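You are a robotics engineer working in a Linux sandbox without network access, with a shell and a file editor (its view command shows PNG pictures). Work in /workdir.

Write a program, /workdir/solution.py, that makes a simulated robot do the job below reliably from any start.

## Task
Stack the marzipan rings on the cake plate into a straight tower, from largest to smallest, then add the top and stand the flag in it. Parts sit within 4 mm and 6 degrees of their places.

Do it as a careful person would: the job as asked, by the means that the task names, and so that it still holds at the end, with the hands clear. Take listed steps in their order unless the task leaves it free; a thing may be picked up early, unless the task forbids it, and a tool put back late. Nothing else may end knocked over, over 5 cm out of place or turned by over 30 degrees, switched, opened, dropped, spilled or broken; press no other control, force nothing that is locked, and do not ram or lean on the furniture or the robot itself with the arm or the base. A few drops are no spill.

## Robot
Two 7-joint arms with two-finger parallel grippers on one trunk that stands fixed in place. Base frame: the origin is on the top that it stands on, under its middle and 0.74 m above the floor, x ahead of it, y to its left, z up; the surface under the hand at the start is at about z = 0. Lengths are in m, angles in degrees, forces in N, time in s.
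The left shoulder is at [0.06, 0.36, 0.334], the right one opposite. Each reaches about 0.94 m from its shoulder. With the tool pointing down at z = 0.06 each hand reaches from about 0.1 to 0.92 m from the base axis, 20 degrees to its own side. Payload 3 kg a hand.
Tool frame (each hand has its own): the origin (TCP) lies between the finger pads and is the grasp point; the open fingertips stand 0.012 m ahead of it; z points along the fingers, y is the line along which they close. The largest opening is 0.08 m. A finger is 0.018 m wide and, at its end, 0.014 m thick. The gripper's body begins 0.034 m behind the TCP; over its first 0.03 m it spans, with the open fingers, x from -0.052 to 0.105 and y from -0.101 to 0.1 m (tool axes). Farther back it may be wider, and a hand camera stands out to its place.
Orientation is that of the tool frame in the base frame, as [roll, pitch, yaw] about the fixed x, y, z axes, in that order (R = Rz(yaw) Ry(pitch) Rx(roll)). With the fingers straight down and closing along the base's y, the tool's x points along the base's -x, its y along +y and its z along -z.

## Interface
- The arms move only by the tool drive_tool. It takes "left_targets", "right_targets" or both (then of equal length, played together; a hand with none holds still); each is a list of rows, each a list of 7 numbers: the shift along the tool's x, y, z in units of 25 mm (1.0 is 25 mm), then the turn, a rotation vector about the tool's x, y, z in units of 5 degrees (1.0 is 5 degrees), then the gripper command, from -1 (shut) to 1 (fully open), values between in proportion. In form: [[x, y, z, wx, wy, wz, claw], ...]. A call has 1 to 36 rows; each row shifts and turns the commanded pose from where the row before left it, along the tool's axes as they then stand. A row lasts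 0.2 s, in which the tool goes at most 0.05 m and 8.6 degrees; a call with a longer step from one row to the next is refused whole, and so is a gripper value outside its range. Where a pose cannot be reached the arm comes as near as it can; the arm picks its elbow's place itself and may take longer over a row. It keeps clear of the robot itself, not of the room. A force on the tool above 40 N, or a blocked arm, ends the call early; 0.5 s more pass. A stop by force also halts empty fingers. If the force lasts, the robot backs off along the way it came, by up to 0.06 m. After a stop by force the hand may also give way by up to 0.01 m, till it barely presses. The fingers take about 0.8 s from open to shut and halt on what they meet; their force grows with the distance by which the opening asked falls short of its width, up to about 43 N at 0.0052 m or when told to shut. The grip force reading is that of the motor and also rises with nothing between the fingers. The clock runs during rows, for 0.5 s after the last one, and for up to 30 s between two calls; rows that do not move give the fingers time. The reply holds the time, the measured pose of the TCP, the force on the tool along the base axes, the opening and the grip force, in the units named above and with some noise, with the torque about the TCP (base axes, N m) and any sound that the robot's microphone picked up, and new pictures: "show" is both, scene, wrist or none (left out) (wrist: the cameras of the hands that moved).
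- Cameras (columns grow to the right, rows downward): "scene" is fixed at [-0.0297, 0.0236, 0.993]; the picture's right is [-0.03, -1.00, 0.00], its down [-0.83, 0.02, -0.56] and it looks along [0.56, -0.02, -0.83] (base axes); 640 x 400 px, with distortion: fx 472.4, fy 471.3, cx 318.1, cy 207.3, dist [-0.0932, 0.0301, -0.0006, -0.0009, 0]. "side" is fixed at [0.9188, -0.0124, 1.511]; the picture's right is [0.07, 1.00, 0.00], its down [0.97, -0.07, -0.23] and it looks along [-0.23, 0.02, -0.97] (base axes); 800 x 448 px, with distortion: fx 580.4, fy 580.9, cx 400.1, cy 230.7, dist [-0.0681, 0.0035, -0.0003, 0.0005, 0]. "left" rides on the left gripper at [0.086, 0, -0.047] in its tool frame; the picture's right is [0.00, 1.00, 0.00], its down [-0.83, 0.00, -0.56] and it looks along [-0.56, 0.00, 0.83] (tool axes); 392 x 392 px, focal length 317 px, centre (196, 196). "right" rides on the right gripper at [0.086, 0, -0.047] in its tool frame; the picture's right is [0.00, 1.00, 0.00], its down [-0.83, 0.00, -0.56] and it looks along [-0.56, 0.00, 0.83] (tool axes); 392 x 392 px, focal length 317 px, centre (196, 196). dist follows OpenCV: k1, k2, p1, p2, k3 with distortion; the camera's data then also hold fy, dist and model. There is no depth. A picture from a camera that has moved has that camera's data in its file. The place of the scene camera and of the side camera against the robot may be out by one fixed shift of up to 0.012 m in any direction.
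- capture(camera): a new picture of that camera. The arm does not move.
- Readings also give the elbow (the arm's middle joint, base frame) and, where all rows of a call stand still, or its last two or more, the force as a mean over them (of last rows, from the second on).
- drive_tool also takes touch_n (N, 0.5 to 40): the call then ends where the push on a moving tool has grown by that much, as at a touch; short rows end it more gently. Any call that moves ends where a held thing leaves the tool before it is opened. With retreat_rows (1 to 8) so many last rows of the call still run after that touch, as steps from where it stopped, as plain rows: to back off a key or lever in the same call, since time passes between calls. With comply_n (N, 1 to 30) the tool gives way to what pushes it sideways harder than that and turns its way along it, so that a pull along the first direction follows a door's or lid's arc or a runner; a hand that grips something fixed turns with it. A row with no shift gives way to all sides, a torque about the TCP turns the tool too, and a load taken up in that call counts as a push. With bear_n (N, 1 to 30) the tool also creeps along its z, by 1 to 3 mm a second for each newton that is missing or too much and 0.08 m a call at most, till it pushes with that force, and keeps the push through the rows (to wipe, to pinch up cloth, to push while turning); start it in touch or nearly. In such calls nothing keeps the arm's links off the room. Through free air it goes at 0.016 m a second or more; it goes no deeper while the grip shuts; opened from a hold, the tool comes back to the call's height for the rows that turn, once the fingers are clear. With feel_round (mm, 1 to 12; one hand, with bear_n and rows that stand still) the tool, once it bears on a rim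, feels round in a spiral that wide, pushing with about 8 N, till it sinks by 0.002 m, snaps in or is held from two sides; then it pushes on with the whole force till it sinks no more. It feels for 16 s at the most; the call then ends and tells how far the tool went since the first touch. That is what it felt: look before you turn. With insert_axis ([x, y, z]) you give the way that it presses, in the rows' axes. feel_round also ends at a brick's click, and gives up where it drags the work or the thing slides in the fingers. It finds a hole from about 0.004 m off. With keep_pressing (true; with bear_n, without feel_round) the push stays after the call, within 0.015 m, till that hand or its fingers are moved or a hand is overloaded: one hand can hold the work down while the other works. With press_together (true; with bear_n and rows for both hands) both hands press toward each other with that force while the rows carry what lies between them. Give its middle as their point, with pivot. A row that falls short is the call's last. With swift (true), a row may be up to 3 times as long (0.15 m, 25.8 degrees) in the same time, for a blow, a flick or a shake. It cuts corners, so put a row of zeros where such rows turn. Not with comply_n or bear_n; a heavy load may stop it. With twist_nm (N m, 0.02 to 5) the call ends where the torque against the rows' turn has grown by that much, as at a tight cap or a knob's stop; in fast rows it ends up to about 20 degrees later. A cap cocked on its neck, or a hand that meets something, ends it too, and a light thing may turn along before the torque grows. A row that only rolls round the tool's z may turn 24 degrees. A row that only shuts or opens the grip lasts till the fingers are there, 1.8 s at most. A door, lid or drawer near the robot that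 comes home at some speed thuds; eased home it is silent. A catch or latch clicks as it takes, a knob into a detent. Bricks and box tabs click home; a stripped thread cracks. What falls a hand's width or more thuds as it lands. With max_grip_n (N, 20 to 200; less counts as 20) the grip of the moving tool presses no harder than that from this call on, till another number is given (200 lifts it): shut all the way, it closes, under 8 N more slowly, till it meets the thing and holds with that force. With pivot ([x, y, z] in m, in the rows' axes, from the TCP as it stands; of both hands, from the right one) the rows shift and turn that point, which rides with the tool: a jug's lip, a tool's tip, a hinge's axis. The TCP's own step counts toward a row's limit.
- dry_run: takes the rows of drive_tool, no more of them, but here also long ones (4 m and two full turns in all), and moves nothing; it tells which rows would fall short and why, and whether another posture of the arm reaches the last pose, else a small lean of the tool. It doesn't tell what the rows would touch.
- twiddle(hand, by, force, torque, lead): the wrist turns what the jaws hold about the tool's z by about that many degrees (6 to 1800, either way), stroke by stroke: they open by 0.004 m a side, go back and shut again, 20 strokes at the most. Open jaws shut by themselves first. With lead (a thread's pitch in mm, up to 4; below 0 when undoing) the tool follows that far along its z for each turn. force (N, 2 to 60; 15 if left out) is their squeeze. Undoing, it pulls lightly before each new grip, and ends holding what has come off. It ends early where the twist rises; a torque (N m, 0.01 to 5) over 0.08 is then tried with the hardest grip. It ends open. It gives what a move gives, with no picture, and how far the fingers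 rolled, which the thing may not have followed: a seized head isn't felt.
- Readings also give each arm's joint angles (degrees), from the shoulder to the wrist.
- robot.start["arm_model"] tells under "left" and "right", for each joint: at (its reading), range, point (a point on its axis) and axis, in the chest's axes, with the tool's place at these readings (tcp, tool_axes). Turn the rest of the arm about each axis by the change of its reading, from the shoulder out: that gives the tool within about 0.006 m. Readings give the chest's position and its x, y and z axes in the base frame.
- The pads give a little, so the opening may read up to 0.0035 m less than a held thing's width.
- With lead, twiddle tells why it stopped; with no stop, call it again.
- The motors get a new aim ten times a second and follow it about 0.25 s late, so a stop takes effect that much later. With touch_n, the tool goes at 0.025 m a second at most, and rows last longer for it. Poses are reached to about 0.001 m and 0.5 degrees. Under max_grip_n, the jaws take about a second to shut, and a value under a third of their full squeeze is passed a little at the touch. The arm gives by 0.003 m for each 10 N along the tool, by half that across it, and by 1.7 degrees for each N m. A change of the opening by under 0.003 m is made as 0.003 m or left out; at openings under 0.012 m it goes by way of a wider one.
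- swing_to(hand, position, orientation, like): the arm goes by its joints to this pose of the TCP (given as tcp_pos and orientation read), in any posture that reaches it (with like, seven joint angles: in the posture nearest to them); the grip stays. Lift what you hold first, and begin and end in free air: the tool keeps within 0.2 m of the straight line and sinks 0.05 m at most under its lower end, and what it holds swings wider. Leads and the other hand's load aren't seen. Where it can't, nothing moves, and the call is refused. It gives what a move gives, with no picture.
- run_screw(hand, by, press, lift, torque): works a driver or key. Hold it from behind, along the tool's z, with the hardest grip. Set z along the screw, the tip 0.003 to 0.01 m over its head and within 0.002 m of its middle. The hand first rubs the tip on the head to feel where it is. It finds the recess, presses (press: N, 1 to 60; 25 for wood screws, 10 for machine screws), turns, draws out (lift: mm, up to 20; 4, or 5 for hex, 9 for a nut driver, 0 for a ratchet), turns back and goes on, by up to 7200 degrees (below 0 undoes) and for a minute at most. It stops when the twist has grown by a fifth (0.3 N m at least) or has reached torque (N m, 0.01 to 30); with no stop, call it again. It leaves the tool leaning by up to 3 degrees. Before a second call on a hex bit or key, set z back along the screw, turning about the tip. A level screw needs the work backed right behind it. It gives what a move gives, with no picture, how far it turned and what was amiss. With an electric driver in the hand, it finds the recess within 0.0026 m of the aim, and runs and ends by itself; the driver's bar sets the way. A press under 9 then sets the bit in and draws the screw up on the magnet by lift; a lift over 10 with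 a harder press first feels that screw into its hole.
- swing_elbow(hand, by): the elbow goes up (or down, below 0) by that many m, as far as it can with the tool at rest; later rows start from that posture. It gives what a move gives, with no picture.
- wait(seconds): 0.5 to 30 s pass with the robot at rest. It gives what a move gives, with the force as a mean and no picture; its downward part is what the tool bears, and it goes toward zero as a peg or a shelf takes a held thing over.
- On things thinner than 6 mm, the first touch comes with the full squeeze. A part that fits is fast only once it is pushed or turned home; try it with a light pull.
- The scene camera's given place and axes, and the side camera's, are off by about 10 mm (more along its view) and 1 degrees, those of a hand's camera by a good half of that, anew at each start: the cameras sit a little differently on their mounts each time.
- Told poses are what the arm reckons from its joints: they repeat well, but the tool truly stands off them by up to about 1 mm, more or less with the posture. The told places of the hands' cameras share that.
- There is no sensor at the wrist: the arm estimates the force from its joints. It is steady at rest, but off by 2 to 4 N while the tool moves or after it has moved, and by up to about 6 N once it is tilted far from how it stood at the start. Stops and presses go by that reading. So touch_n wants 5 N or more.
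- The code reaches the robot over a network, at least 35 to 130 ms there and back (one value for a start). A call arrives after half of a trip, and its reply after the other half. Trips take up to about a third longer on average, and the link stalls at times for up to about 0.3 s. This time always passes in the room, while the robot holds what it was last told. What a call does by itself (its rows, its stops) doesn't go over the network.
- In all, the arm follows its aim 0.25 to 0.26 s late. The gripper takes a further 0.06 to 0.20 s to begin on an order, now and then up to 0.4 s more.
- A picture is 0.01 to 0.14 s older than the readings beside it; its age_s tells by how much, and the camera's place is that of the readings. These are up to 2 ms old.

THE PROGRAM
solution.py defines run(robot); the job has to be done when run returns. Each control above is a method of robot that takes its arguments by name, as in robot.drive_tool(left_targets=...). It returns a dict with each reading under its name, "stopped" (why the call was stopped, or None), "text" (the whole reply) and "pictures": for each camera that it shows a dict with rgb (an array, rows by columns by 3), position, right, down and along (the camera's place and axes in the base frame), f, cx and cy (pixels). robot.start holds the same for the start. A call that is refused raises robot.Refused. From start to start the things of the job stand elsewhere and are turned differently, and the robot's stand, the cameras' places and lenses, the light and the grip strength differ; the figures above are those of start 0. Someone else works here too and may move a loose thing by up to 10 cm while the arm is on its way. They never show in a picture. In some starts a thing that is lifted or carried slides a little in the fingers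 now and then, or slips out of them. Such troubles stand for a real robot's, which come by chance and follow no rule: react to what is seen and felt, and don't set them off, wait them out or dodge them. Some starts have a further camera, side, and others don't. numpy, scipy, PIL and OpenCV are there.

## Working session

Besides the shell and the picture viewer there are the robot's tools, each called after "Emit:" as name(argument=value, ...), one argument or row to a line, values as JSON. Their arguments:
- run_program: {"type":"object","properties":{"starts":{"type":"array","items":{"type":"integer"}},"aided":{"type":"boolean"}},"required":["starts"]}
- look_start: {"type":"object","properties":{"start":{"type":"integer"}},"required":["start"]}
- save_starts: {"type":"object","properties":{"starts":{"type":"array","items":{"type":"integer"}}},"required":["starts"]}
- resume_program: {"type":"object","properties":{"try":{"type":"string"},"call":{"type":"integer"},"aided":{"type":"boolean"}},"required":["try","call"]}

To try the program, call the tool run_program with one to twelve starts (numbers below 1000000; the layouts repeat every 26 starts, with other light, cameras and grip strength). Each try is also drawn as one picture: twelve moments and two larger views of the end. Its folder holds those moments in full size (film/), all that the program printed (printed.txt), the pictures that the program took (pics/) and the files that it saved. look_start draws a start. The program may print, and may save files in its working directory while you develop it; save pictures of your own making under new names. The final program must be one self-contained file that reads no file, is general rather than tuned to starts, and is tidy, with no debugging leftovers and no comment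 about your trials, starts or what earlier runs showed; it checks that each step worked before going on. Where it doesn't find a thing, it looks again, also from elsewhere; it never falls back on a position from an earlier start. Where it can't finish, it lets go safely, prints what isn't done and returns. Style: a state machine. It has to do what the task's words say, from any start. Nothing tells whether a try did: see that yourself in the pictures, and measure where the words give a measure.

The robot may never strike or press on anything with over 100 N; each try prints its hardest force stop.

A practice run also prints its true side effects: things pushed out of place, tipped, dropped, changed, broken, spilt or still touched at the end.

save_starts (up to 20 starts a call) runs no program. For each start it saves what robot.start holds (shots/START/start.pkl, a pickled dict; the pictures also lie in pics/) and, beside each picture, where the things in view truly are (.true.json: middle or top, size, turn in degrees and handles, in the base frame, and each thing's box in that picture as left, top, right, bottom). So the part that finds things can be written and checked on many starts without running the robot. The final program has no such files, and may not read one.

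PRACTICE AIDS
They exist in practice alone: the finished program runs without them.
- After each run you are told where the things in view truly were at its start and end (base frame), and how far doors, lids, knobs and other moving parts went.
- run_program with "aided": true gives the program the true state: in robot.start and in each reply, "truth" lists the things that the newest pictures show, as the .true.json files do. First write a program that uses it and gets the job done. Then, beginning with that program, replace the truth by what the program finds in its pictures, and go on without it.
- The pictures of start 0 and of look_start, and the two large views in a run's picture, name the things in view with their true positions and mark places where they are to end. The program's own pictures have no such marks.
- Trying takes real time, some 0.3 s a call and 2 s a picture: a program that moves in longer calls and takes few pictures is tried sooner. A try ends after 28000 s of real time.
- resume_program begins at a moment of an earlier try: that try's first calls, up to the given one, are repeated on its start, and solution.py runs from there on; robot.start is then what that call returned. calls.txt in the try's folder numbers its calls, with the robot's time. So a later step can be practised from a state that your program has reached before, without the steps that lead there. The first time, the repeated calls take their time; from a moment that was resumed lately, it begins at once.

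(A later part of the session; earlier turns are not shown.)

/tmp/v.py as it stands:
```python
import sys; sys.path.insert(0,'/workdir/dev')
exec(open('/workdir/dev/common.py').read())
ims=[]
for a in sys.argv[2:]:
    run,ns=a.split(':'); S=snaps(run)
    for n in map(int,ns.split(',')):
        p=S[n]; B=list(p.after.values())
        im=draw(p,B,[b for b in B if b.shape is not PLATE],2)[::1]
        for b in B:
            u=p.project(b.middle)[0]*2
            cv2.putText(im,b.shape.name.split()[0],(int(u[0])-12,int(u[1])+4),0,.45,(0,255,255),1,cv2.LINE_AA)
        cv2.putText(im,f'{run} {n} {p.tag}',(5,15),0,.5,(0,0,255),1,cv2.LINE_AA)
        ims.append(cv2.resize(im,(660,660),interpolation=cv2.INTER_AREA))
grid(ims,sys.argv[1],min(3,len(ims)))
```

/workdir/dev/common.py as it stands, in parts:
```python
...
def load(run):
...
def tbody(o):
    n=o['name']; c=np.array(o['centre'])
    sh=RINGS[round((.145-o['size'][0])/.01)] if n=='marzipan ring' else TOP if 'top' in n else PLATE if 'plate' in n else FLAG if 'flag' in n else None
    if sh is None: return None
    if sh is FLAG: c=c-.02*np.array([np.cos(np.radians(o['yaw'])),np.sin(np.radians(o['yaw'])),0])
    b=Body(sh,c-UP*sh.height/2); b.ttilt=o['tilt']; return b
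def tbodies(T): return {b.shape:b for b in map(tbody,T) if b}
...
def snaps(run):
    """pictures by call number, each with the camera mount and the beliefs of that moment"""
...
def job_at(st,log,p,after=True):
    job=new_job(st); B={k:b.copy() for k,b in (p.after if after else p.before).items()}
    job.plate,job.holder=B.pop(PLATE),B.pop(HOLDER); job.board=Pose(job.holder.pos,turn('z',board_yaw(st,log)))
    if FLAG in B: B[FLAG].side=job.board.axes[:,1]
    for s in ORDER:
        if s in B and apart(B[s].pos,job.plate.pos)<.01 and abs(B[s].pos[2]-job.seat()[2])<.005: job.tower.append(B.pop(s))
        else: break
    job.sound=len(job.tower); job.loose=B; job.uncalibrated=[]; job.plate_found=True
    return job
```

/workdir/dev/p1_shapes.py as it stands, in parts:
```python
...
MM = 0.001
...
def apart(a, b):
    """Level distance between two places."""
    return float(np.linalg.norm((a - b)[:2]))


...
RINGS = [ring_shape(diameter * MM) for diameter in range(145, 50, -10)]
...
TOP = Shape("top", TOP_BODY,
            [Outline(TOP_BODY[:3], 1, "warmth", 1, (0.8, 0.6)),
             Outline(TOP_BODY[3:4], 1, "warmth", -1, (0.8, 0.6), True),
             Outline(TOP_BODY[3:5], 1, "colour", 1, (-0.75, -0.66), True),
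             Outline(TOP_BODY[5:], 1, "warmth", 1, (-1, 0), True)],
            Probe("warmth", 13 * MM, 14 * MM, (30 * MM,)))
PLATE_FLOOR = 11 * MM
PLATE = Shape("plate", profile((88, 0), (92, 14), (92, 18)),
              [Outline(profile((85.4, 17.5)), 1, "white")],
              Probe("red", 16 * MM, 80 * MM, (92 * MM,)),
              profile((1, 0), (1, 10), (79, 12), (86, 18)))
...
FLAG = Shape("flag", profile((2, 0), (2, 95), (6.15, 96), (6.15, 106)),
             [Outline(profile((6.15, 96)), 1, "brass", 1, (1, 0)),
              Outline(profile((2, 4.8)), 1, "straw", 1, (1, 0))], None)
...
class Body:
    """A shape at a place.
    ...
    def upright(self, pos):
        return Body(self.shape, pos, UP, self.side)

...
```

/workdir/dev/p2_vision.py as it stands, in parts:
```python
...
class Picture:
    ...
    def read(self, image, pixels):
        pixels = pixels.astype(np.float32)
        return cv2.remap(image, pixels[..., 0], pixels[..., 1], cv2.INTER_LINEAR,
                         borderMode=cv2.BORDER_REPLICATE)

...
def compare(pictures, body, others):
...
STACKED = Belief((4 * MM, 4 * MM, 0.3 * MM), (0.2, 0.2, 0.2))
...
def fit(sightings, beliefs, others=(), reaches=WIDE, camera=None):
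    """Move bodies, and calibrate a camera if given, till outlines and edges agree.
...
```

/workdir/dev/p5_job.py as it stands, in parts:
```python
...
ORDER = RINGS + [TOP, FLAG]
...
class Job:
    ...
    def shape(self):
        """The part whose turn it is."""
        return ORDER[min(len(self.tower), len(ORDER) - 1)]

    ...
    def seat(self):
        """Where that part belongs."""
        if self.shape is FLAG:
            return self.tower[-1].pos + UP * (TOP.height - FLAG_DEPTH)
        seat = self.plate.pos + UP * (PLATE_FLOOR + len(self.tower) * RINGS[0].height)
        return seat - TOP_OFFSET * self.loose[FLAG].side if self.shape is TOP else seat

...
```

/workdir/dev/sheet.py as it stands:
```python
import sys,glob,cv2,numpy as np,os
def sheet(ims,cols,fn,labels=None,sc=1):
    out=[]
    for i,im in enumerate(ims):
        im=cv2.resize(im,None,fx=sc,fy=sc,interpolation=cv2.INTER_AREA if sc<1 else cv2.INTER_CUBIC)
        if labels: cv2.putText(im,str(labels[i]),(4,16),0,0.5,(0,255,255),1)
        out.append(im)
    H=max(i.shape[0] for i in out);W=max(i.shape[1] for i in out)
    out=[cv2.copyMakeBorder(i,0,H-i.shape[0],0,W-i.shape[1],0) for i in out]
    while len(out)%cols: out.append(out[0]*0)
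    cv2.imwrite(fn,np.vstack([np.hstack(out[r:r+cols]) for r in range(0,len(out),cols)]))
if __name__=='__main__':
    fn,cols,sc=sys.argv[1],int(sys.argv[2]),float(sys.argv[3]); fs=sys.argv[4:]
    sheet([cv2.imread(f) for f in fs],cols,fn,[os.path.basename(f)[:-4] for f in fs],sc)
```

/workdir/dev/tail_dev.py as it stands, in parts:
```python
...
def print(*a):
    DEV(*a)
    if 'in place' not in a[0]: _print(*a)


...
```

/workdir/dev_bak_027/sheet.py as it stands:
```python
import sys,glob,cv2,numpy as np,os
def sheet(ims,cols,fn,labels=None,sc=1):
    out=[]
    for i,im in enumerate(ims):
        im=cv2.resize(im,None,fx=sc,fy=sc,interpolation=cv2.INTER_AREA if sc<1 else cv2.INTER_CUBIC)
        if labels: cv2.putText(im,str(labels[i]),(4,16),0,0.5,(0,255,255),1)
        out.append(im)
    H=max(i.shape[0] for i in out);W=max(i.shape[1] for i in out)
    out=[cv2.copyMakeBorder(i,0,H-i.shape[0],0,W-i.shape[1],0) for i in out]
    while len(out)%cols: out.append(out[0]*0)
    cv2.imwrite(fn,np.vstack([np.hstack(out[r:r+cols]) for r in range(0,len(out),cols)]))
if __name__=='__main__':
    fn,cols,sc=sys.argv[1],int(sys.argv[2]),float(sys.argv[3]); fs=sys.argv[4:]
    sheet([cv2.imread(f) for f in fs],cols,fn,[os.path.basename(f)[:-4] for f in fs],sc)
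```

Emit:
run_program(
  starts=[64,75,77,78,79,80,81,82],
  aided=true,
)

```text
start 64: the program ran to its end; ended at 452 s after 180 calls; force stops 0; side effects: none; picture: runs/027_start64/film.png
truly, at the start (base frame, m): blue-rimmed cake plate middle [0.624, 0.017, 0.02], turned 89.0 degrees; marzipan ring middle [0.516, -0.342, 0.02], turned -84.0 degrees; marzipan ring middle [0.581, 0.202, 0.02], turned 89.0 degrees; marzipan ring middle [0.757, -0.389, 0.02], turned -98.0 degrees; marzipan ring middle [0.579, 0.409, 0.02], turned 7.0 degrees; marzipan ring middle [0.657, -0.183, 0.02], turned 104.0 degrees; marzipan ring middle [0.831, 0.424, 0.018], turned -83.0 degrees; marzipan ring middle [0.796, -0.216, 0.02], turned 74.0 degrees; marzipan ring middle [0.747, 0.245, 0.02], turned 89.0 degrees; marzipan ring middle [0.793, -0.11, 0.02], turned 89.0 degrees; marzipan ring middle [0.732, 0.462, 0.015], turned -100.0 degrees; marzipan top middle [0.812, -0.031, 0.024], turned 144.0 degrees; cake flag middle [0.795, 0.086, 0.064], turned 89.0 degrees; ring cake leaflet middle [0.333, 0.067, 0.133], turned 79.0 degrees
truly, at the end (base frame, m): blue-rimmed cake plate middle [0.624, 0.017, 0.02], turned 89.0 degrees; marzipan ring middle [0.625, 0.017, 0.031], turned -84.0 degrees; marzipan ring middle [0.625, 0.017, 0.048], turned 104.0 degrees; marzipan ring middle [0.626, 0.017, 0.065], turned -98.0 degrees; marzipan ring middle [0.625, 0.017, 0.082], turned 7.0 degrees; marzipan ring middle [0.624, 0.016, 0.099], turned 104.0 degrees; marzipan ring middle [0.625, 0.017, 0.116], turned -84.0 degrees; marzipan ring middle [0.624, 0.017, 0.133], turned 73.0 degrees; marzipan ring middle [0.626, 0.017, 0.15], turned 90.0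 degrees; marzipan ring middle [0.626, 0.017, 0.167], turned 90.0 degrees; marzipan ring middle [0.626, 0.017, 0.184], turned -99.0 degrees; marzipan top middle [0.625, 0.017, 0.205], turned 143.0 degrees; cake flag middle [0.626, 0.04, 0.248], turned 90.0 degrees
The tower is complete.

start 75: the program ran to its end; ended at 642 s after 277 calls; force stops 0; side effects: none; picture: runs/027_start75/film.png
truly, at the start (base frame, m): blue-rimmed cake plate middle [0.463, 0.035, 0.02], turned 89.0 degrees; marzipan ring middle [0.393, -0.329, 0.02], turned 165.0 degrees; marzipan ring middle [0.433, 0.268, 0.02], turned -77.0 degrees; marzipan ring middle [0.638, -0.303, 0.02], turned -3.0 degrees; marzipan ring middle [0.458, 0.468, 0.019], turned 36.0 degrees; marzipan ring middle [0.406, -0.144, 0.02], turned 89.0 degrees; marzipan ring middle [0.648, 0.395, 0.02], turned -9.0 degrees; marzipan ring middle [0.56, -0.171, 0.02], turned 89.0 degrees; marzipan ring middle [0.658, 0.278, 0.02], turned -98.0 degrees; marzipan ring middle [0.654, -0.106, 0.02], turned 10.0 degrees; marzipan ring middle [0.564, 0.246, 0.02], turned -13.0 degrees; marzipan top middle [0.627, 0.034, 0.024], turned 40.0 degrees; cake flag middle [0.634, 0.104, 0.064], turned 89.0 degrees; cake board middle [0.508, 0.035, 0.013], turned 89.0 degrees; ring cake leaflet middle [0.183, 0.003, 0.133], turned 85.0 degrees
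truly, at the end (base frame, m): blue-rimmed cake plate middle [0.463, 0.035, 0.02], turned 89.0 degrees; marzipan ring middle [0.463, 0.036, 0.031], turned 165.0 degrees; marzipan ring middle [0.464, 0.035, 0.048], turned -78.0 degrees; marzipan ring middle [0.463, 0.036, 0.065], turned -3.0 degrees; marzipan ring middle [0.463, 0.035, 0.082], turned 38.0 degrees; marzipan ring middle [0.463, 0.036, 0.099], turned 89.0 degrees; marzipan ring middle [0.463, 0.035, 0.116], turned -9.0 degrees; marzipan ring middle [0.464, 0.036, 0.133], turned 88.0 degrees; marzipan ring middle [0.463, 0.035, 0.15], turned -100.0 degrees; marzipan ring middle [0.463, 0.036, 0.167], turned 27.0 degrees; marzipan ring middle [0.463, 0.035, 0.184], turned -1.0 degrees; marzipan top middle [0.464, 0.033, 0.205], turned 35.0 degrees; cake flag middle [0.465, 0.056, 0.248], turned 88.0 degrees
truly, parts that move: settle lid turns from 0 (shut) to 97 (open) degrees: -0 at the start, -0 to -0 on the way, -0 at the end
85 mm ring: has moved, 4.4 mm off
The tower is complete.

start 77: the program ran to its end; ended at 410 s after 170 calls; force stops 0; side effects: none; picture: runs/027_start77/film.png
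truly, at the start (base frame, m): blue-rimmed cake plate middle [0.465, -0.052, 0.02], turned 91.0 degrees; marzipan ring middle [0.371, -0.413, 0.02], turned 165.0 degrees; marzipan ring middle [0.417, 0.132, 0.02], turned 91.0 degrees; marzipan ring middle [0.592, -0.426, 0.02], turned -178.0 degrees; marzipan ring middle [0.428, 0.351, 0.02], turned 85.0 degrees; marzipan ring middle [0.443, -0.24, 0.02], turned -16.0 degrees; marzipan ring middle [0.577, 0.349, 0.02], turned -88.0 degrees; marzipan ring middle [0.625, -0.283, 0.02], turned 179.0 degrees; marzipan ring middle [0.581, 0.18, 0.02], turned 91.0 degrees; marzipan ring middle [0.637, -0.174, 0.02], turned 91.0 degrees; marzipan ring middle [0.675, 0.118, 0.02], turned -105.0 degrees; marzipan top middle [0.578, 0.095, 0.024], turned -143.0 degrees; cake flag middle [0.634, 0.022, 0.064], turned 91.0 degrees; cake board middle [0.51, -0.051, 0.013], turned 91.0 degrees
truly, at the end (base frame, m): blue-rimmed cake plate middle [0.465, -0.052, 0.02], turned 91.0 degrees; marzipan ring middle [0.464, -0.051, 0.031], turned 163.0 degrees; marzipan ring middle [0.464, -0.052, 0.048], turned 61.0 degrees; marzipan ring middle [0.465, -0.051, 0.065], turned -179.0 degrees; marzipan ring middle [0.465, -0.052, 0.082], turned 86.0 degrees; marzipan ring middle [0.464, -0.052, 0.099], turned -15.0 degrees; marzipan ring middle [0.464, -0.052, 0.116], turned -88.0 degrees; marzipan ring middle [0.465, -0.052, 0.133], turned 178.0 degrees; marzipan ring middle [0.464, -0.051, 0.15], turned 91.0 degrees; marzipan ring middle [0.464, -0.052, 0.167], turned 91.0 degrees; marzipan ring middle [0.465, -0.05, 0.184], turned -105.0 degrees; marzipan top middle [0.465, -0.053, 0.205], turned -143.0 degrees; cake flag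 middle [0.465, -0.029, 0.248], turned 90.0 degrees
The tower is complete.

start 78: the program ran to its end; ended at 465 s after 186 calls; force stops 0; side effects: none; picture: runs/027_start78/film.png
truly, at the start (base frame, m): blue-rimmed cake plate middle [0.465, -0.006, 0.02], turned 90.0 degrees; marzipan ring middle [0.384, -0.417, 0.018], turned 97.0 degrees; marzipan ring middle [0.42, 0.179, 0.02], turned 90.0 degrees; marzipan ring middle [0.649, -0.417, 0.018], turned 159.0 degrees; marzipan ring middle [0.337, 0.389, 0.018], turned 23.0 degrees; marzipan ring middle [0.399, -0.197, 0.02], turned -11.0 degrees; marzipan ring middle [0.541, 0.434, 0.017], turned -63.0 degrees; marzipan ring middle [0.517, -0.171, 0.02], turned -92.0 degrees; marzipan ring middle [0.586, 0.224, 0.02], turned 90.0 degrees; marzipan ring middle [0.659, -0.161, 0.02], turned -84.0 degrees; marzipan ring middle [0.675, 0.15, 0.02], turned 128.0 degrees; marzipan top middle [0.657, -0.069, 0.024], turned -155.0 degrees; cake flag middle [0.635, 0.065, 0.064], turned 90.0 degrees; cake board middle [0.51, -0.006, 0.013], turned 90.0 degrees; ring cake leaflet middle [0.184, -0.023, 0.133], turned 90.0 degrees
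truly, at the end (base frame, m): blue-rimmed cake plate middle [0.465, -0.006, 0.02], turned 90.0 degrees; marzipan ring middle [0.464, -0.007, 0.031], turned 93.0 degrees; marzipan ring middle [0.465, -0.005, 0.048], turned 60.0 degrees; marzipan ring middle [0.464, -0.006, 0.065], turned 159.0 degrees; marzipan ring middle [0.465, -0.006, 0.082], turned 27.0 degrees; marzipan ring middle [0.465, -0.006, 0.099], turned -11.0 degrees; marzipan ring middle [0.465, -0.005, 0.116], turned -62.0 degrees; marzipan ring middle [0.465, -0.006, 0.133], turned -92.0 degrees; marzipan ring middle [0.465, -0.006, 0.15], turned 90.0 degrees; marzipan ring middle [0.465, -0.007, 0.167], turned -85.0 degrees; marzipan ring middle [0.465, -0.006, 0.184], turned 128.0 degrees; marzipan top middle [0.465, -0.009, 0.205], turned -155.0 degrees; cake flag middle [0.465, 0.015, 0.248], turned 90.0 degrees
125 mm ring: it slipped out of the fingers
115 mm ring: the two views of it disagree
The tower is complete.

start 79: the program ran to its end; ended at 415 s after 173 calls; force stops 0; side effects: none; picture: runs/027_start79/film.png
truly, at the start (base frame, m): blue-rimmed cake plate middle [0.515, -0.005, 0.02], turned 91.0 degrees; marzipan ring middle [0.481, -0.44, 0.019], turned 3.0 degrees; marzipan ring middle [0.468, 0.18, 0.02], turned 91.0 degrees; marzipan ring middle [0.674, -0.332, 0.02], turned -6.0 degrees; marzipan ring middle [0.366, 0.354, 0.017], turned 123.0 degrees; marzipan ring middle [0.492, -0.193, 0.02], turned -168.0 degrees; marzipan ring middle [0.645, 0.38, 0.02], turned 84.0 degrees; marzipan ring middle [0.617, -0.209, 0.02], turned 91.0 degrees; marzipan ring middle [0.617, 0.262, 0.02], turned 33.0 degrees; marzipan ring middle [0.725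, -0.142, 0.02], turned -7.0 degrees; marzipan ring middle [0.66, 0.141, 0.02], turned 165.0 degrees; marzipan top middle [0.739, -0.043, 0.021], turned -67.0 degrees; cake flag middle [0.684, 0.068, 0.064], turned 91.0 degrees; cake board middle [0.56, -0.005, 0.013], turned 91.0 degrees
truly, at the end (base frame, m): blue-rimmed cake plate middle [0.515, -0.005, 0.02], turned 91.0 degrees; marzipan ring middle [0.515, -0.005, 0.031], turned -12.0 degrees; marzipan ring middle [0.515, -0.005, 0.048], turned 105.0 degrees; marzipan ring middle [0.514, -0.005, 0.065], turned -6.0 degrees; marzipan ring middle [0.515, -0.005, 0.082], turned 122.0 degrees; marzipan ring middle [0.515, -0.006, 0.099], turned -168.0 degrees; marzipan ring middle [0.516, -0.005, 0.116], turned 84.0 degrees; marzipan ring middle [0.515, -0.005, 0.133], turned 90.0 degrees; marzipan ring middle [0.515, -0.004, 0.15], turned 33.0 degrees; marzipan ring middle [0.514, -0.005, 0.167], turned -7.0 degrees; marzipan ring middle [0.515, -0.005, 0.184], turned 151.0 degrees; marzipan top middle [0.515, -0.006, 0.205], turned -62.0 degrees; cake flag middle [0.516, 0.018, 0.248], turned 88.0 degrees
The tower is complete.

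start 80: the program ran to its end; ended at 413 s after 170 calls; force stops 0; side effects: none; picture: runs/027_start80/film.png
truly, at the start (base frame, m): blue-rimmed cake plate middle [0.479, -0.021, 0.02], turned 90.0 degrees; marzipan ring middle [0.39, -0.403, 0.02], turned 104.0 degrees; marzipan ring middle [0.435, 0.164, 0.02], turned 90.0 degrees; marzipan ring middle [0.642, -0.45, 0.02], turned 106.0 degrees; marzipan ring middle [0.494, 0.415, 0.018], turned -136.0 degrees; marzipan ring middle [0.429, -0.233, 0.02], turned -16.0 degrees; marzipan ring middle [0.648, 0.363, 0.02], turned -9.0 degrees; marzipan ring middle [0.6, -0.245, 0.02], turned -2.0 degrees; marzipan ring middle [0.576, 0.229, 0.02], turned -178.0 degrees; marzipan ring middle [0.648, -0.147, 0.02], turned 90.0 degrees; marzipan ring middle [0.679, 0.151, 0.02], turned -18.0 degrees; marzipan top middle [0.591, 0.107, 0.024], turned 83.0 degrees; cake flag middle [0.65, 0.049, 0.064], turned 90.0 degrees; cake board middle [0.524, -0.021, 0.013], turned 90.0 degrees; ring cake leaflet middle [0.228, -0.038, 0.133], turned 87.0 degrees
truly, at the end (base frame, m): blue-rimmed cake plate middle [0.479, -0.021, 0.02], turned 90.0 degrees; marzipan ring middle [0.479, -0.021, 0.031], turned 103.0 degrees; marzipan ring middle [0.479, -0.021, 0.048], turned 60.0 degrees; marzipan ring middle [0.479, -0.021, 0.065], turned 107.0 degrees; marzipan ring middle [0.481, -0.021, 0.082], turned -133.0 degrees; marzipan ring middle [0.478, -0.021, 0.099], turned -16.0 degrees; marzipan ring middle [0.479, -0.021, 0.116], turned -9.0 degrees; marzipan ring middle [0.48, -0.021, 0.133], turned -1.0 degrees; marzipan ring middle [0.479, -0.021, 0.15], turned -178.0 degrees; marzipan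 ring middle [0.48, -0.022, 0.167], turned 90.0 degrees; marzipan ring middle [0.48, -0.02, 0.184], turned -18.0 degrees; marzipan top middle [0.479, -0.023, 0.205], turned 83.0 degrees; cake flag middle [0.48, 0.001, 0.248], turned 90.0 degrees
The tower is complete.

start 81: the program ran to its end; ended at 437 s after 182 calls; force stops 0; side effects: none; picture: runs/027_start81/film.png
truly, at the start (base frame, m): blue-rimmed cake plate middle [0.471, 0.07, 0.02], turned 90.0 degrees; marzipan ring middle [0.471, -0.343, 0.02], turned -168.0 degrees; marzipan ring middle [0.427, 0.255, 0.02], turned 90.0 degrees; marzipan ring middle [0.645, -0.296, 0.02], turned 7.0 degrees; marzipan ring middle [0.368, 0.415, 0.02], turned -162.0 degrees; marzipan ring middle [0.416, -0.11, 0.02], turned 90.0 degrees; marzipan ring middle [0.602, 0.493, 0.02], turned 180.0 degrees; marzipan ring middle [0.571, -0.135, 0.02], turned 90.0 degrees; marzipan ring middle [0.592, 0.3, 0.02], turned 90.0 degrees; marzipan ring middle [0.677, -0.137, 0.02], turned -18.0 degrees; marzipan ring middle [0.576, 0.212, 0.02], turned 23.0 degrees; marzipan top middle [0.641, 0.072, 0.024], turned 156.0 degrees; cake flag middle [0.641, 0.141, 0.064], turned 90.0 degrees; cake board middle [0.516, 0.07, 0.013], turned 90.0 degrees
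truly, at the end (base frame, m): blue-rimmed cake plate middle [0.471, 0.07, 0.02], turned 90.0 degrees; marzipan ring middle [0.472, 0.07, 0.031], turned -168.0 degrees; marzipan ring middle [0.471, 0.071, 0.048], turned 91.0 degrees; marzipan ring middle [0.472, 0.071, 0.065], turned 9.0 degrees; marzipan ring middle [0.472, 0.071, 0.082], turned -164.0 degrees; marzipan ring middle [0.471, 0.071, 0.099], turned 89.0 degrees; marzipan ring middle [0.471, 0.071, 0.116], turned 179.0 degrees; marzipan ring middle [0.473, 0.07, 0.133], turned 89.0 degrees; marzipan ring middle [0.472, 0.071, 0.15], turned 94.0 degrees; marzipan ring middle [0.472, 0.07, 0.167], turned -18.0 degrees; marzipan ring middle [0.472, 0.072, 0.184], turned 22.0 degrees; marzipan top middle [0.471, 0.07, 0.205], turned 156.0 degrees; cake flag middle [0.473, 0.094, 0.248], turned 87.0 degrees
truly, parts that move: settle lid turns from 0 (shut) to 97 (open) degrees: -0 at the start, -0 to -0 on the way, -0 at the end
125 mm ring: it slipped out of the fingers
The tower is complete.

start 82: the program ran to its end; ended at 472 s after 190 calls; force stops 0; side effects: none; picture: runs/027_start82/film.png
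truly, at the start (base frame, m): blue-rimmed cake plate middle [0.524, 0.01, 0.02], turned 90.0 degrees; marzipan ring middle [0.476, -0.419, 0.02], turned -18.0 degrees; marzipan ring middle [0.489, 0.206, 0.02], turned 2.0 degrees; marzipan ring middle [0.687, -0.423, 0.019], turned -126.0 degrees; marzipan ring middle [0.418, 0.408, 0.019], turned 85.0 degrees; marzipan ring middle [0.465, -0.22, 0.02], turned -82.0 degrees; marzipan ring middle [0.593, 0.36, 0.02], turned -162.0 degrees; marzipan ring middle [0.61, -0.178, 0.02], turned -57.0 degrees; marzipan ring middle [0.695, 0.239, 0.02], turned 7.0 degrees; marzipan ring middle [0.746, -0.207, 0.018], turned -27.0 degrees; marzipan ring middle [0.713, 0.0, 0.02], turned -20.0 degrees; marzipan top middle [0.733, -0.075, 0.024], turned -73.0 degrees; cake flag middle [0.694, 0.082, 0.064], turned 90.0 degrees; cake board middle [0.569, 0.01, 0.013], turned 90.0 degrees; ring cake leaflet middle [0.245, 0.055, 0.133], turned 94.0 degrees
truly, at the end (base frame, m): blue-rimmed cake plate middle [0.524, 0.01, 0.02], turned 90.0 degrees; marzipan ring middle [0.524, 0.01, 0.031], turned -19.0 degrees; marzipan ring middle [0.525, 0.009, 0.048], turned 17.0 degrees; marzipan ring middle [0.523, 0.01, 0.065], turned -125.0 degrees; marzipan ring middle [0.525, 0.01, 0.082], turned 84.0 degrees; marzipan ring middle [0.523, 0.01, 0.099], turned -83.0 degrees; marzipan ring middle [0.524, 0.011, 0.116], turned -162.0 degrees; marzipan ring middle [0.524, 0.01, 0.133], turned -57.0 degrees; marzipan ring middle [0.524, 0.009, 0.15], turned 4.0 degrees; marzipan ring middle [0.524, 0.009, 0.167], turned -25.0 degrees; marzipan ring middle [0.524, 0.009, 0.184], turned -20.0 degrees; marzipan top middle [0.525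, 0.007, 0.205], turned -69.0 degrees; cake flag middle [0.525, 0.031, 0.248], turned 90.0 degrees
85 mm ring: the 65 mm ring is no longer where it was
75 mm ring: it slipped out of the fingers
The tower is complete.
```

```bash
cd /workdir; cp -r dev dev_bak_027; grep -v '^   \[' runs/027_start75/dev.txt | grep -v 'share at\|imprint' | head -70; grep MOVED runs/027_start75/dev.txt | cut -c1-60,200-420 | head -30; cat /tmp/acc.py
```

```text
145 mm ring: in place, 0.6 mm and 0.1 degrees off
135 mm ring: in place, 0.6 mm and 0.3 degrees off
125 mm ring: in place, 0.6 mm and 0.1 degrees off
115 mm ring: in place, 0.5 mm and 0.2 degrees off
105 mm ring: in place, 1.1 mm and 0.1 degrees off
95 mm ring: in place, 0.6 mm and 0.1 degrees off
85 mm ring: in place, 1.1 mm and 0.0 degrees off
75 mm ring: in place, 0.5 mm and 0.0 degrees off
65 mm ring: in place, 0.7 mm and 0.0 degrees off
55 mm ring: in place, 0.3 mm and 0.0 degrees off
held 1.0 0.2 [-3.8 -0.1 17. ] [ 0.361 -0.001 -0.933]
held 1.0 0.12 [-3.6 -0.1 17.1] [ 0.358 -0.001 -0.934]
top: in place, 0.5 mm and 0.0 degrees off
survey 145 mm ring [-0.6 -0. ] 0.86 0.8
survey 135 mm ring [ 0.4 -1.1] 0.51 0.12
survey 125 mm ring [-0.6  0. ] 0.92 0.14
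survey 115 mm ring [-0.9  0. ] 0.89 0.17
survey 105 mm ring [-0.6  0.3] 0.83 0.2
survey 95 mm ring [-0.7 -0.7] 0.77 0.23
survey 85 mm ring [ 0.2 -4.4] 0.51 0.23
85 mm ring: has moved, 4.4 mm off
survey 75 mm ring [ 0.6 -1.8] 0.66 0.26
survey 65 mm ring [-1.3 -0.8] 0.62 0.29
survey 55 mm ring [-0.   0.6] 0.76 0.5
survey top [-0.4 -0.8] 0.8 2.13
held 1.0 0.31 [ 0.1 -0.  15. ] [-0.001 -0.    -1.   ]
85 mm ring: in place, 0.6 mm and 0.0 degrees off
75 mm ring: in place, 0.6 mm and 0.0 degrees off
65 mm ring: in place, 0.2 mm and 0.0 degrees off
55 mm ring: in place, 0.9 mm and 0.0 degrees off
held 0.93 0.36 [ 0.1 -0.1 19.2] [ 0.002 -0.    -1.   ]
held 1.0 0.13 [ 0.1 -0.  19.1] [ 0.002 -0.    -1.   ]
top: in place, 1.1 mm and 0.0 degrees off
survey 145 mm ring [-0.4 -0. ] 0.83 0.8
survey 135 mm ring [ 0.5 -1.3] 0.53 0.13
survey 125 mm ring [-0.7 -0.1] 0.89 0.14
survey 115 mm ring [-1.1 -0. ] 0.95 0.17
survey 105 mm ring [-0.6  0.3] 0.83 0.2
survey 95 mm ring [-0.5 -0.6] 0.82 0.22
survey 85 mm ring [ 1.3 -3.5] 0.43 0.22
survey 75 mm ring [ 0.1 -1.2] 0.59 0.24
survey 65 mm ring [-0.5 -0.3] 0.7 0.31
survey 55 mm ring [-0.  -1.3] 0.86 0.51
survey top [ 0.8 -2.1] 0.78 2.12
held 0.98 0.85 [  0.8  -0.  101.6] [-0.008 -0.    -1.   ]
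held 0.96 0.85 [  1.2  -0.  101.1] [-0.012 -0.001 -1.   ]
flag: in place, 0.3 mm and 3.7 degrees off
The tower is complete.
left mount [2.9 1.1 8.7] [ 0.07 -0.55  0.11  0.03  0.01 -0.17  0.01  0.44 -0.08]
right mount [ 1.8  6.4 -8.9] [ 0.15 -0.05  0.09 -0.03 -0.05  0.06 -0.03 -0.05  0.1 ]
   [23] t=80.2 cpu=0.0 set_down/put/let_go 145 mm ring r 3 p63 0.036 0.034]->[0.463 0.036 0.031] tilt 0
   [273] t=629.9 cpu=0.0 set_down/put/let_go flag l 3 p=[0.41]->[0.465 0.056 0.248] tilt 5
import sys; sys.path.insert(0,'/workdir/dev')
exec(open('/workdir/dev/common.py').read())
A=[]
for run in sys.argv[1:]:
    st,log=pickle.load(open(f'/workdir/runs/{run}/log.pkl','rb'))
    print(run)
    T={}
    for k,(tag,r) in enumerate(log):
        T.update({b.shape.name:b for b in tbodies(r.get('truth') or []).values()})
        if tag.startswith('set_down/put/let_go') and not log[k-1][0].startswith('set_down/put/let_go'):
            nm=tag.split(' ',1)[1]
            h=[h for h in('left','right') if log[k-1][1][h+'_grasp_force']>1]
            if not h: continue
            h=h[0]; pr=log[k-1][1]; tool=tool_of(pr,h); snap=pr['snap']
            pl=[a for n,a,b in snap['bodies'] if n=='plate'][0]
            est=tool.world(snap['load'][1])
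            j=k
            while j<len(log)-1 and log[j][0].endswith(nm): j+=1
            T2=dict(T); T2.update({b.shape.name:b for b in tbodies(log[j-1][1].get('truth') or []).values()})
            ver=[a for n,a,b in log[j][1]['snap']['bodies'] if n==nm]; pl2=[a for n,a,b in log[j][1]['snap']['bodies'] if n=='plate'][0]
            tt=lambda v:(v*[1,1,0]@tool.axes)[:2]*1000
            if not ver: continue
            row=np.r_[tt(T2[nm].pos-T2['plate'].pos),tt(est-pl),tt(ver[0]-pl2),tt(pl-T2['plate'].pos),tt(ver[0]-T2[nm].pos)]
            print(f'{nm:12s} {h[0]} true off {row[:2]} est at release {row[2:4]} verify {row[4:6]} plate err {row[6:8]} part err {row[8:]} z {ver[0][2]*1000:.1f}')
            A.append((nm,row))
for nm in [s.name for s in ORDER]:
    R=np.array([r for n,r in A if n==nm])
    if len(R): print(nm,R.mean(0),'rms',np.sqrt((R[:,:2]**2).sum(1).mean()).round(2))
```

```bash
cd /workdir; grep 'survey' runs/027_start75/dev.txt | grep '^   \[' | cut -c1-150; python3 - <<'E'
import sys; sys.path.insert(0,'/workdir/dev')
exec(open('/workdir/dev/common.py').read())
S=snaps('027_start75')
ns=[n for n,p in S.items() if p.tag.startswith('survey')][:3]
print(ns)
os.system('python3 /tmp/v.py s75 027_start75:'+','.join(map(str,ns)))
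E
for r in runs/02[5-7]_*; do grep '^survey' $r/dev.txt | awk -v r=$r '{n=NF; if ($(n-1)<0.7) print r, $0}'; done | head -50
```

```text
   [154] t=357.4 cpu=0.4 survey/look/travel flag l 9 p=[0.4073, 0.1557, 0.263] o=[179.7, 17.9, 114.8] F=[-0.5, 1.1, -0.4] gap=0.0797 0.0 q=[48, -27, -
   [155] t=360.2 cpu=0.1 survey/look/travel flag l 11 p=[0.4964, 0.1621, 0.2629] o=[179.8, 17.2, 74.3] F=[0.5, 0.0, -1.2] gap=0.0797 0.1 q=[63, -9, -4
   [156] t=363.7 cpu=0.1 survey/look/travel flag l 14 p=[0.5902, 0.0708, 0.2623] o=[-179.9, 17.9, 14.6] F=[0.0, -0.6, -0.3] gap=0.0797 0.2 q=[57, 26, 
   [260] t=587.8 cpu=0.2 survey/look/travel flag l 9 p=[0.4078, 0.1542, 0.263] o=[179.5, 17.9, 114.4] F=[-0.6, 0.5, -0.1] gap=0.0799 0.1 q=[54, -28, -
   [261] t=590.4 cpu=0.1 survey/look/travel flag l 10 p=[0.4971, 0.1623, 0.2629] o=[-179.8, 17.7, 74.6] F=[1.3, -0.6, -0.6] gap=0.0799 0.0 q=[78, -12,
   [262] t=595.0 cpu=0.1 survey/look/use/travel flag l 20 p=[0.6594, 0.4605, 0.3337] o=[179.9, 0.3, 179.7] F=[-0.4, 0.6, -0.4] gap=0.0799 0.0 q=[49, 2
   [263] t=597.6 cpu=0.0 survey/look/use flag l swing_to p=[0.6601, 0.46, 0.3344] o=[-179.9, 0.1, 179.8] F=[0.8, 0.6, -0.8] gap=0.0799 0.0 q=[-6, 10, 
   [264] t=603.9 cpu=0.1 survey/look/travel flag l 28 p=[0.5914, 0.0693, 0.262] o=[-179.6, 18.2, 15.0] F=[0.8, -0.5, -1.2] gap=0.0799 0.0 q=[3, 24, 26
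[154, 155, 156]
runs/025_start61 survey 135 mm ring [-1.   1.2] 0.55 0.14
runs/025_start61 survey 95 mm ring [-0.5  0.4] 0.64 0.21
runs/025_start61 survey 85 mm ring [-0.1 -0.4] 0.68 0.24
runs/025_start61 survey 75 mm ring [-2.   0.8] 0.56 0.26
runs/025_start61 survey 135 mm ring [-0.8  1.4] 0.42 0.13
runs/025_start61 survey 85 mm ring [-0.3 -0. ] 0.59 0.24
runs/025_start61 survey 75 mm ring [-2.1  0.4] 0.51 0.25
runs/025_start61 survey 65 mm ring [-0.5  0.5] 0.59 0.31
runs/025_start64 survey 145 mm ring [-0.3 -0.1] 0.68 1.41
runs/025_start64 survey 145 mm ring [-0.2 -0.8] 0.57 1.23
runs/026_start66 survey 135 mm ring [-0.7  0.3] 0.57 0.12
runs/026_start66 survey 85 mm ring [-0.5  0.3] 0.67 0.23
runs/026_start66 survey 75 mm ring [-1.2 -0.4] 0.66 0.23
runs/026_start67 survey 135 mm ring [0.7 0.3] 0.63 0.12
runs/026_start67 survey 75 mm ring [-0.2 -2. ] 0.58 0.24
runs/026_start67 survey 65 mm ring [-0.8 -2.1] 0.55 0.29
runs/026_start67 survey 55 mm ring [ 0.5 -0.1] 0.6 0.51
runs/026_start68 survey 85 mm ring [ 0.1 -0.2] 0.69 0.23
runs/026_start68 survey 75 mm ring [0.2 0.8] 0.55 0.24
runs/026_start68 survey 65 mm ring [-0.8  0.4] 0.68 0.25
runs/026_start68 survey 55 mm ring [-0.8 -0. ] 0.46 0.51
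runs/026_start69 survey 85 mm ring [-0.9 -0.4] 0.68 0.22
runs/026_start69 survey 75 mm ring [0.1 0.3] 0.39 0.25
runs/026_start69 survey 65 mm ring [-0.7  0.4] 0.62 0.32
runs/026_start70 survey 135 mm ring [0.7 3.2] 0.44 0.12
runs/026_start70 survey 105 mm ring [-0.4 -0.3] 0.6 0.19
runs/026_start70 survey 85 mm ring [0.5 0.5] 0.63 0.22
runs/026_start70 survey 75 mm ring [0.3 0.6] 0.5 0.23
runs/026_start70 survey 65 mm ring [0.6 0.5] 0.63 0.3
runs/026_start70 survey 55 mm ring [0.  0.6] 0.57 0.54
runs/026_start71 survey 135 mm ring [-0.7 -0.6] 0.58 0.13
runs/026_start71 survey 105 mm ring [-0.2  0.1] 0.69 0.21
runs/026_start71 survey 95 mm ring [-0.4 -0. ] 0.56 0.22
runs/026_start71 survey 75 mm ring [-0.7  0.7] 0.6 0.26
runs/026_start71 survey 65 mm ring [ 0.9 -1. ] 0.67 0.27
runs/026_start71 survey 55 mm ring [ 0.4 -0.1] 0.39 0.53
runs/026_start72 survey 135 mm ring [ 0.5 -0.5] 0.63 0.12
runs/026_start72 survey 75 mm ring [-1.3  0.2] 0.67 0.26
runs/026_start72 survey 65 mm ring [-0.1 -1. ] 0.68 0.31
runs/026_start72 survey 55 mm ring [-0.6  0.2] 0.62 0.54
runs/026_start72 survey top [ 0.2 -1.3] 0.69 2.14
runs/026_start73 survey 145 mm ring [-1.2 -1.1] 0.64 0.86
runs/026_start73 survey 135 mm ring [-0.3 -1. ] 0.42 0.14
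runs/026_start73 survey 125 mm ring [-0.2 -1.4] 0.38 0.38
runs/026_start75 survey 135 mm ring [1.3 0.5] 0.66 0.11
runs/026_start75 survey 85 mm ring [-0.3 -0.3] 0.53 0.22
runs/026_start75 survey 65 mm ring [-0.3 -2.1] 0.55 0.33
runs/026_start75 survey 135 mm ring [1.6 0.3] 0.64 0.12
runs/026_start75 survey 85 mm ring [ 0.9 -5.3] 0.42 0.23
runs/026_start75 survey 65 mm ring [-0.1 -2.5] 0.5 0.31
```

View /workdir/v/s75.png

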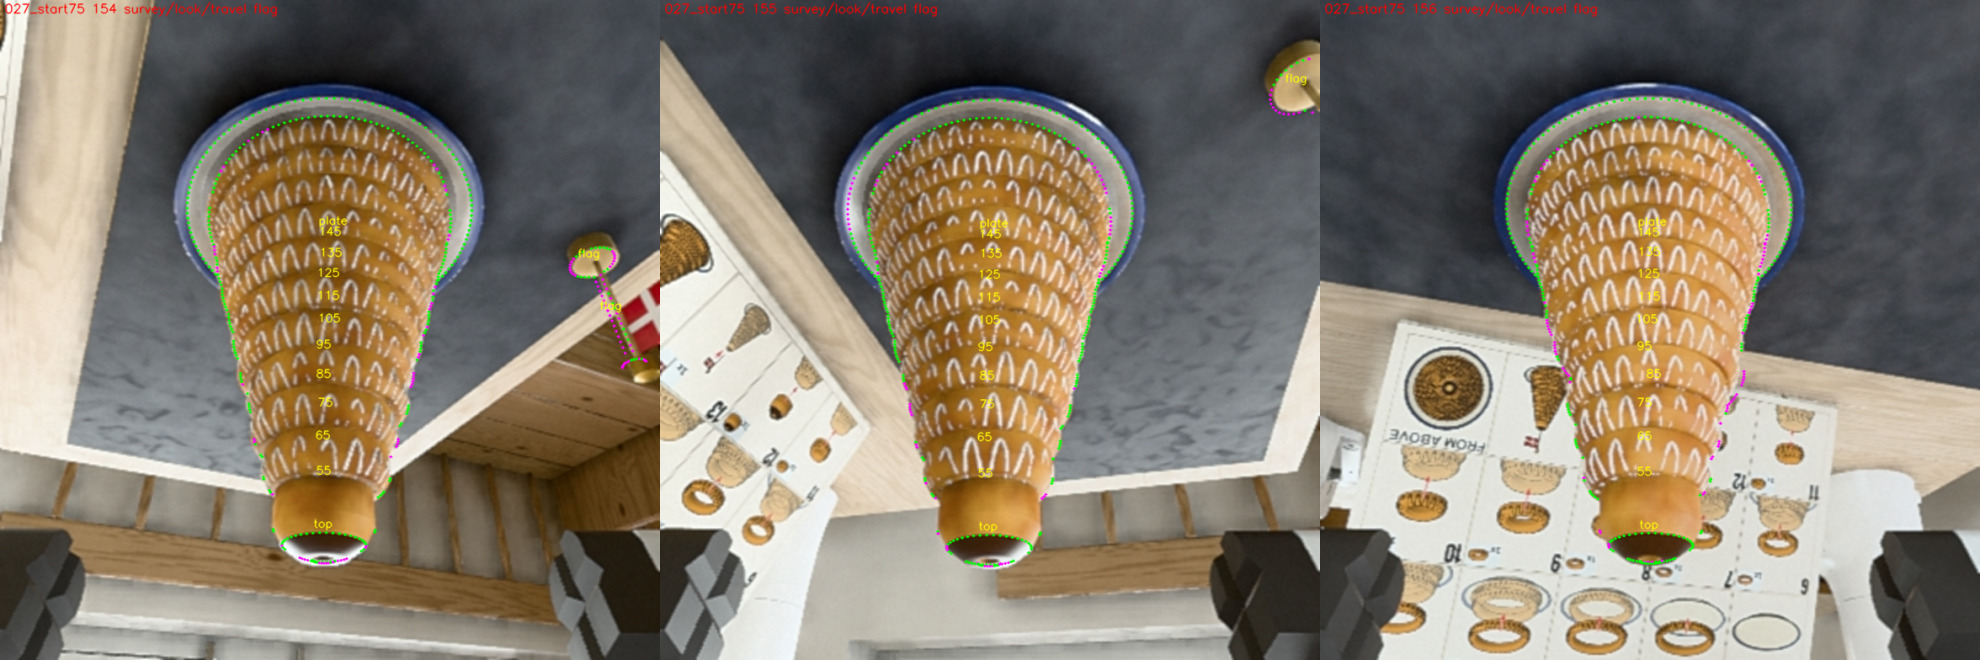

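```bash
cd /workdir; grep -l 'has moved' runs/*/dev.txt; cat > /tmp/sv2.py <<'E'
import sys; sys.path.insert(0,'/workdir/dev')
exec(open('/workdir/dev/common.py').read())
rng=np.random.default_rng(0)
for run in sys.argv[1:]:
    try: S=snaps(run)
    except Exception as e: print(run,'skip'); continue
    st,log=pickle.load(open(f'/workdir/runs/{run}/log.pkl','rb'))
    ns=[n for n,p in S.items() if p.tag.startswith('survey')]
    for i in range(0,len(ns)-2,3):
        P=[S[n] for n in ns[i:i+3]]
        job=job_at(st,log,P[-1],False)
        T=tbodies(P[-1].truth or [])
        bodies=[Body(b.shape,b.pos,b.axis) for b in (job.plate,*job.tower)]; plate,*parts=bodies
        others=parts+list(job.loose.values())
        fit(list(product(P,bodies)),dict.fromkeys(bodies,STACKED),others)
        for part in parts:
            off=apart(part.pos,plate.pos); toff=apart(T[part.shape].pos,T[PLATE].pos) if part.shape in T and PLATE in T else -1
            if off>2.5*MM or toff>2.5*MM:
                o=[x for x in others if x is not part]
                a=compare(P,part,o); b=compare(P,part.upright(np.append(plate.pos[:2],part.pos[2])),o)
                print(run,ns[i],part.shape.name,'off %.1f true %.1f share %.2f centred %.2f'%(off*1000,toff*1000,a.share,b.share))
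E
python3 /tmp/sv2.py $(ls runs | grep '^02[2-7]')
```

```text
runs/024_start62/dev.txt
runs/026_start75/dev.txt
runs/027_start75/dev.txtTraceback (most recent call last):
  File "/tmp/sv2.py", line 11, in <module>
    job=job_at(st,log,P[-1],False)
  File "<string>", line 112, in job_at
  File "sol", line 1419, in seat
KeyError: <__main__.Shape object at 0x7fb1f155d1d0>
```

```bash
cd /workdir; python3 - <<'E'
s=open('/workdir/dev/common.py').read()
s=s.replace("""    for s in ORDER:
        if s in B and apart(B[s].pos,job.plate.pos)<.01 and abs(B[s].pos[2]-job.seat()[2])<.005""","""    job.loose=B
    for s in ORDER[:-1]:
        if s in B and apart(B[s].pos,job.plate.pos)<.01 and abs(B[s].pos[2]-job.plate.pos[2]-PLATE_FLOOR-.017*len(job.tower))<.005""")
open('/workdir/dev/common.py','w').write(s)
E
python3 /tmp/sv2.py $(ls runs | grep '^02[3-7]') 2>&1 | tail -40
```

```text
024_start62 67 135 mm ring off 3.3 true 1.0 share 0.47 centred 0.38
024_start62 217 55 mm ring off 3.1 true 2.8 share 0.54 centred 0.40
024_start62 217 top off 5.1 true 5.0 share 0.82 centred 0.28
024_start62 233 55 mm ring off 3.6 true 2.8 share 0.66 centred 0.30
024_start62 269 55 mm ring off 2.8 true 5.4 share 0.50 centred 0.32
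024_start63 53 125 mm ring off 9.8 true 9.0 share 0.79 centred 0.17
024_start64 156 95 mm ring off 8.9 true 9.1 share 0.91 centred 0.20
024_start65 68 135 mm ring off 3.4 true 3.0 share 0.96 centred 0.33
024_start65 97 125 mm ring off 7.3 true 7.2 share 0.94 centred 0.16
024_start65 166 95 mm ring off 4.7 true 4.2 share 0.92 centred 0.22
024_start65 194 85 mm ring off 7.0 true 7.3 share 0.95 centred 0.17
026_start67 158 85 mm ring off 2.9 true 2.2 share 0.82 centred 0.15
026_start70 159 135 mm ring off 3.3 true 0.0 share 0.44 centred 0.55
026_start75 243 135 mm ring off 1.4 true 2.8 share 0.66 centred 0.54
026_start75 243 115 mm ring off 0.8 true 3.0 share 0.95 centred 0.91
026_start75 243 95 mm ring off 1.0 true 3.0 share 0.81 centred 0.67
026_start75 243 75 mm ring off 1.3 true 3.2 share 0.74 centred 0.34
026_start75 243 55 mm ring off 2.0 true 2.8 share 0.70 centred 0.55
026_start75 261 135 mm ring off 1.7 true 2.8 share 0.64 centred 0.56
026_start75 261 115 mm ring off 0.8 true 3.0 share 0.89 centred 0.84
026_start75 261 95 mm ring off 0.7 true 3.0 share 0.77 centred 0.67
026_start75 261 85 mm ring off 5.3 true 0.0 share 0.42 centred 0.45
026_start75 261 75 mm ring off 1.5 true 3.2 share 0.70 centred 0.41
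026_start75 261 55 mm ring off 2.8 true 2.8 share 0.83 centred 0.28
026_start75 261 top off 4.2 true 2.0 share 0.76 centred 0.49
026_start75 311 135 mm ring off 1.6 true 2.8 share 0.75 centred 0.53
026_start75 311 115 mm ring off 0.8 true 3.0 share 0.91 centred 0.82
026_start75 311 95 mm ring off 0.7 true 3.0 share 0.78 centred 0.76
026_start75 311 85 mm ring off 4.7 true 0.0 share 0.43 centred 0.47
026_start75 311 75 mm ring off 1.4 true 3.2 share 0.79 centred 0.42
026_start75 311 65 mm ring off 2.8 true 1.0 share 0.66 centred 0.24
026_start75 311 55 mm ring off 4.0 true 5.0 share 0.74 centred 0.22
026_start75 311 top off 1.4 true 3.2 share 0.77 centred 0.76
027_start64 164 55 mm ring off 2.9 true 2.0 share 0.86 centred 0.29
027_start75 154 85 mm ring off 4.4 true 1.0 share 0.51 centred 0.38
027_start75 260 85 mm ring off 3.7 true 1.4 share 0.43 centred 0.42
027_start80 154 top off 2.5 true 2.0 share 0.79 centred 0.53
```

```bash
cd /workdir; cat > /tmp/fin.py <<'E'
import sys; sys.path.insert(0,'/workdir/dev')
exec(open('/workdir/dev/common.py').read())
A=[]
for run in sys.argv[1:]:
    if not os.path.exists(f'/workdir/runs/{run}/log.pkl'): continue
    st,log=pickle.load(open(f'/workdir/runs/{run}/log.pkl','rb'))
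    if 'complete' not in open(f'/workdir/runs/{run}/dev.txt').read(): continue
    T={};O={}
    for tag,r in log:
        for o in r.get('truth') or []:
            b=tbody(o)
            if b: T[b.shape]=b; O[b.shape]=o
    y=np.radians(O[FLAG]['yaw']); ax=np.array([[np.cos(y),np.sin(y)],[-np.sin(y),np.cos(y)]])
    d=lambda s,t=PLATE: ax@(T[s].pos-T[t].pos)[:2]*1000
    worst=max(RINGS,key=lambda s:np.linalg.norm(d(s)))
    h=[h for h in ('left','right') for tag,r in log if tag.endswith(' top') and r.get(h+'_grasp_force',0)>1][-1]
    print(run,h[0],'top',d(TOP),'top-55',d(TOP,RINGS[-1]),'flag',d(FLAG),'flag-top',d(FLAG,TOP),O[FLAG]['tilt'],'worst',worst.name[:3],np.linalg.norm(d(worst)).round(1))
    A.append(np.r_[d(TOP),d(TOP,RINGS[-1]),d(FLAG),d(FLAG,TOP)])
A=np.array(A); print(A.mean(0),A.std(0))
E
python3 /tmp/fin.py $(ls runs | grep '^02[5-7]'); grep -n -i 'place' start0/pics/000_scene.json | head; ls start0 start0/pics
```

```text
025_start60 r top [-3. -0.] top-55 [-3.  1.] flag [0. 0.] flag-top [3. 0.] 5 worst 95  2.0
025_start61 r top [-0.98  1.02] top-55 [-1.    0.02] flag [2.01 0.62] flag-top [ 3.  -0.4] 5 worst 75  2.0
026_start66 l top [-0.05 -1.  ] top-55 [0. 0.] flag [ 2.97 -1.2 ] flag-top [ 3.02 -0.21] 5 worst 135 1.4
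026_start67 l top [-1.    0.02] top-55 [-0.98  1.02] flag [ 3.  -0.4] flag-top [ 4.   -0.42] 5 worst 85  3.2
026_start68 r top [-2. -0.] top-55 [-2. -0.] flag [1. 0.] flag-top [3. 0.] 5 worst 95  1.4
026_start69 l top [-1.   -0.03] top-55 [-1.   -0.03] flag [2.99 0.8 ] flag-top [3.99 0.84] 5 worst 115 1.0
026_start70 r top [-0.  2.] top-55 [-1.  1.] flag [3. 1.] flag-top [ 3. -1.] 5 worst 115 2.0
026_start71 r top [-3.  -0.1] top-55 [-4.   -0.14] flag [ 0.02 -0.3 ] flag-top [ 3.02 -0.2 ] 5 worst 65  2.0
026_start72 l top [0. 0.] top-55 [-1.02 -0.98] flag [ 3.  -0.4] flag-top [ 3.  -0.4] 5 worst 105 1.4
026_start76 l top [-1.   -0.02] top-55 [-0.98 -1.02] flag [ 3.01 -0.6 ] flag-top [ 4.01 -0.58] 5 worst 105 1.4
027_start64 r top [ 0. -1.] top-55 [-0.  1.] flag [ 3. -2.] flag-top [ 3. -1.] 5 worst 125 2.0
027_start75 l top [-1.96 -1.07] top-55 [-1.96 -1.07] flag [ 1.06 -1.27] flag-top [ 3.02 -0.2 ] 5 worst 85  1.4
027_start77 l top [-1. -0.] top-55 [-3. -0.] flag [3. 0.] flag-top [4. 0.] 5 worst 55  2.0
027_start78 r top [-3. -0.] top-55 [-3. -0.] flag [1. 0.] flag-top [4. 0.] 5 worst 145 1.4
027_start79 r top [-1.   -0.03] top-55 [-1.   -0.03] flag [ 3.02 -0.2 ] flag-top [ 4.02 -0.16] 5 worst 125 1.0
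027_start80 l top [-2. -0.] top-55 [-3.  1.] flag [ 2. -1.] flag-top [ 4. -1.] 5 worst 115 2.0
027_start81 l top [0. 0.] top-55 [-2.05  0.89] flag [ 4.07 -0.74] flag-top [ 4.07 -0.74] 5 worst 55  2.2
027_start82 r top [-3. -1.] top-55 [-2. -1.] flag [ 1. -1.] flag-top [4. 0.] 5 worst 135 1.4
[-1.33 -0.07 -1.72  0.09  2.17 -0.37  3.51 -0.3 ] [1.1  0.71 1.1  0.74 1.17 0.74 0.5  0.45]
start0:
pics

start0/pics:
000_left.json
000_left.png
000_right.json
000_right.png
000_scene.json
000_scene.png
000_side.json
000_side.png
```

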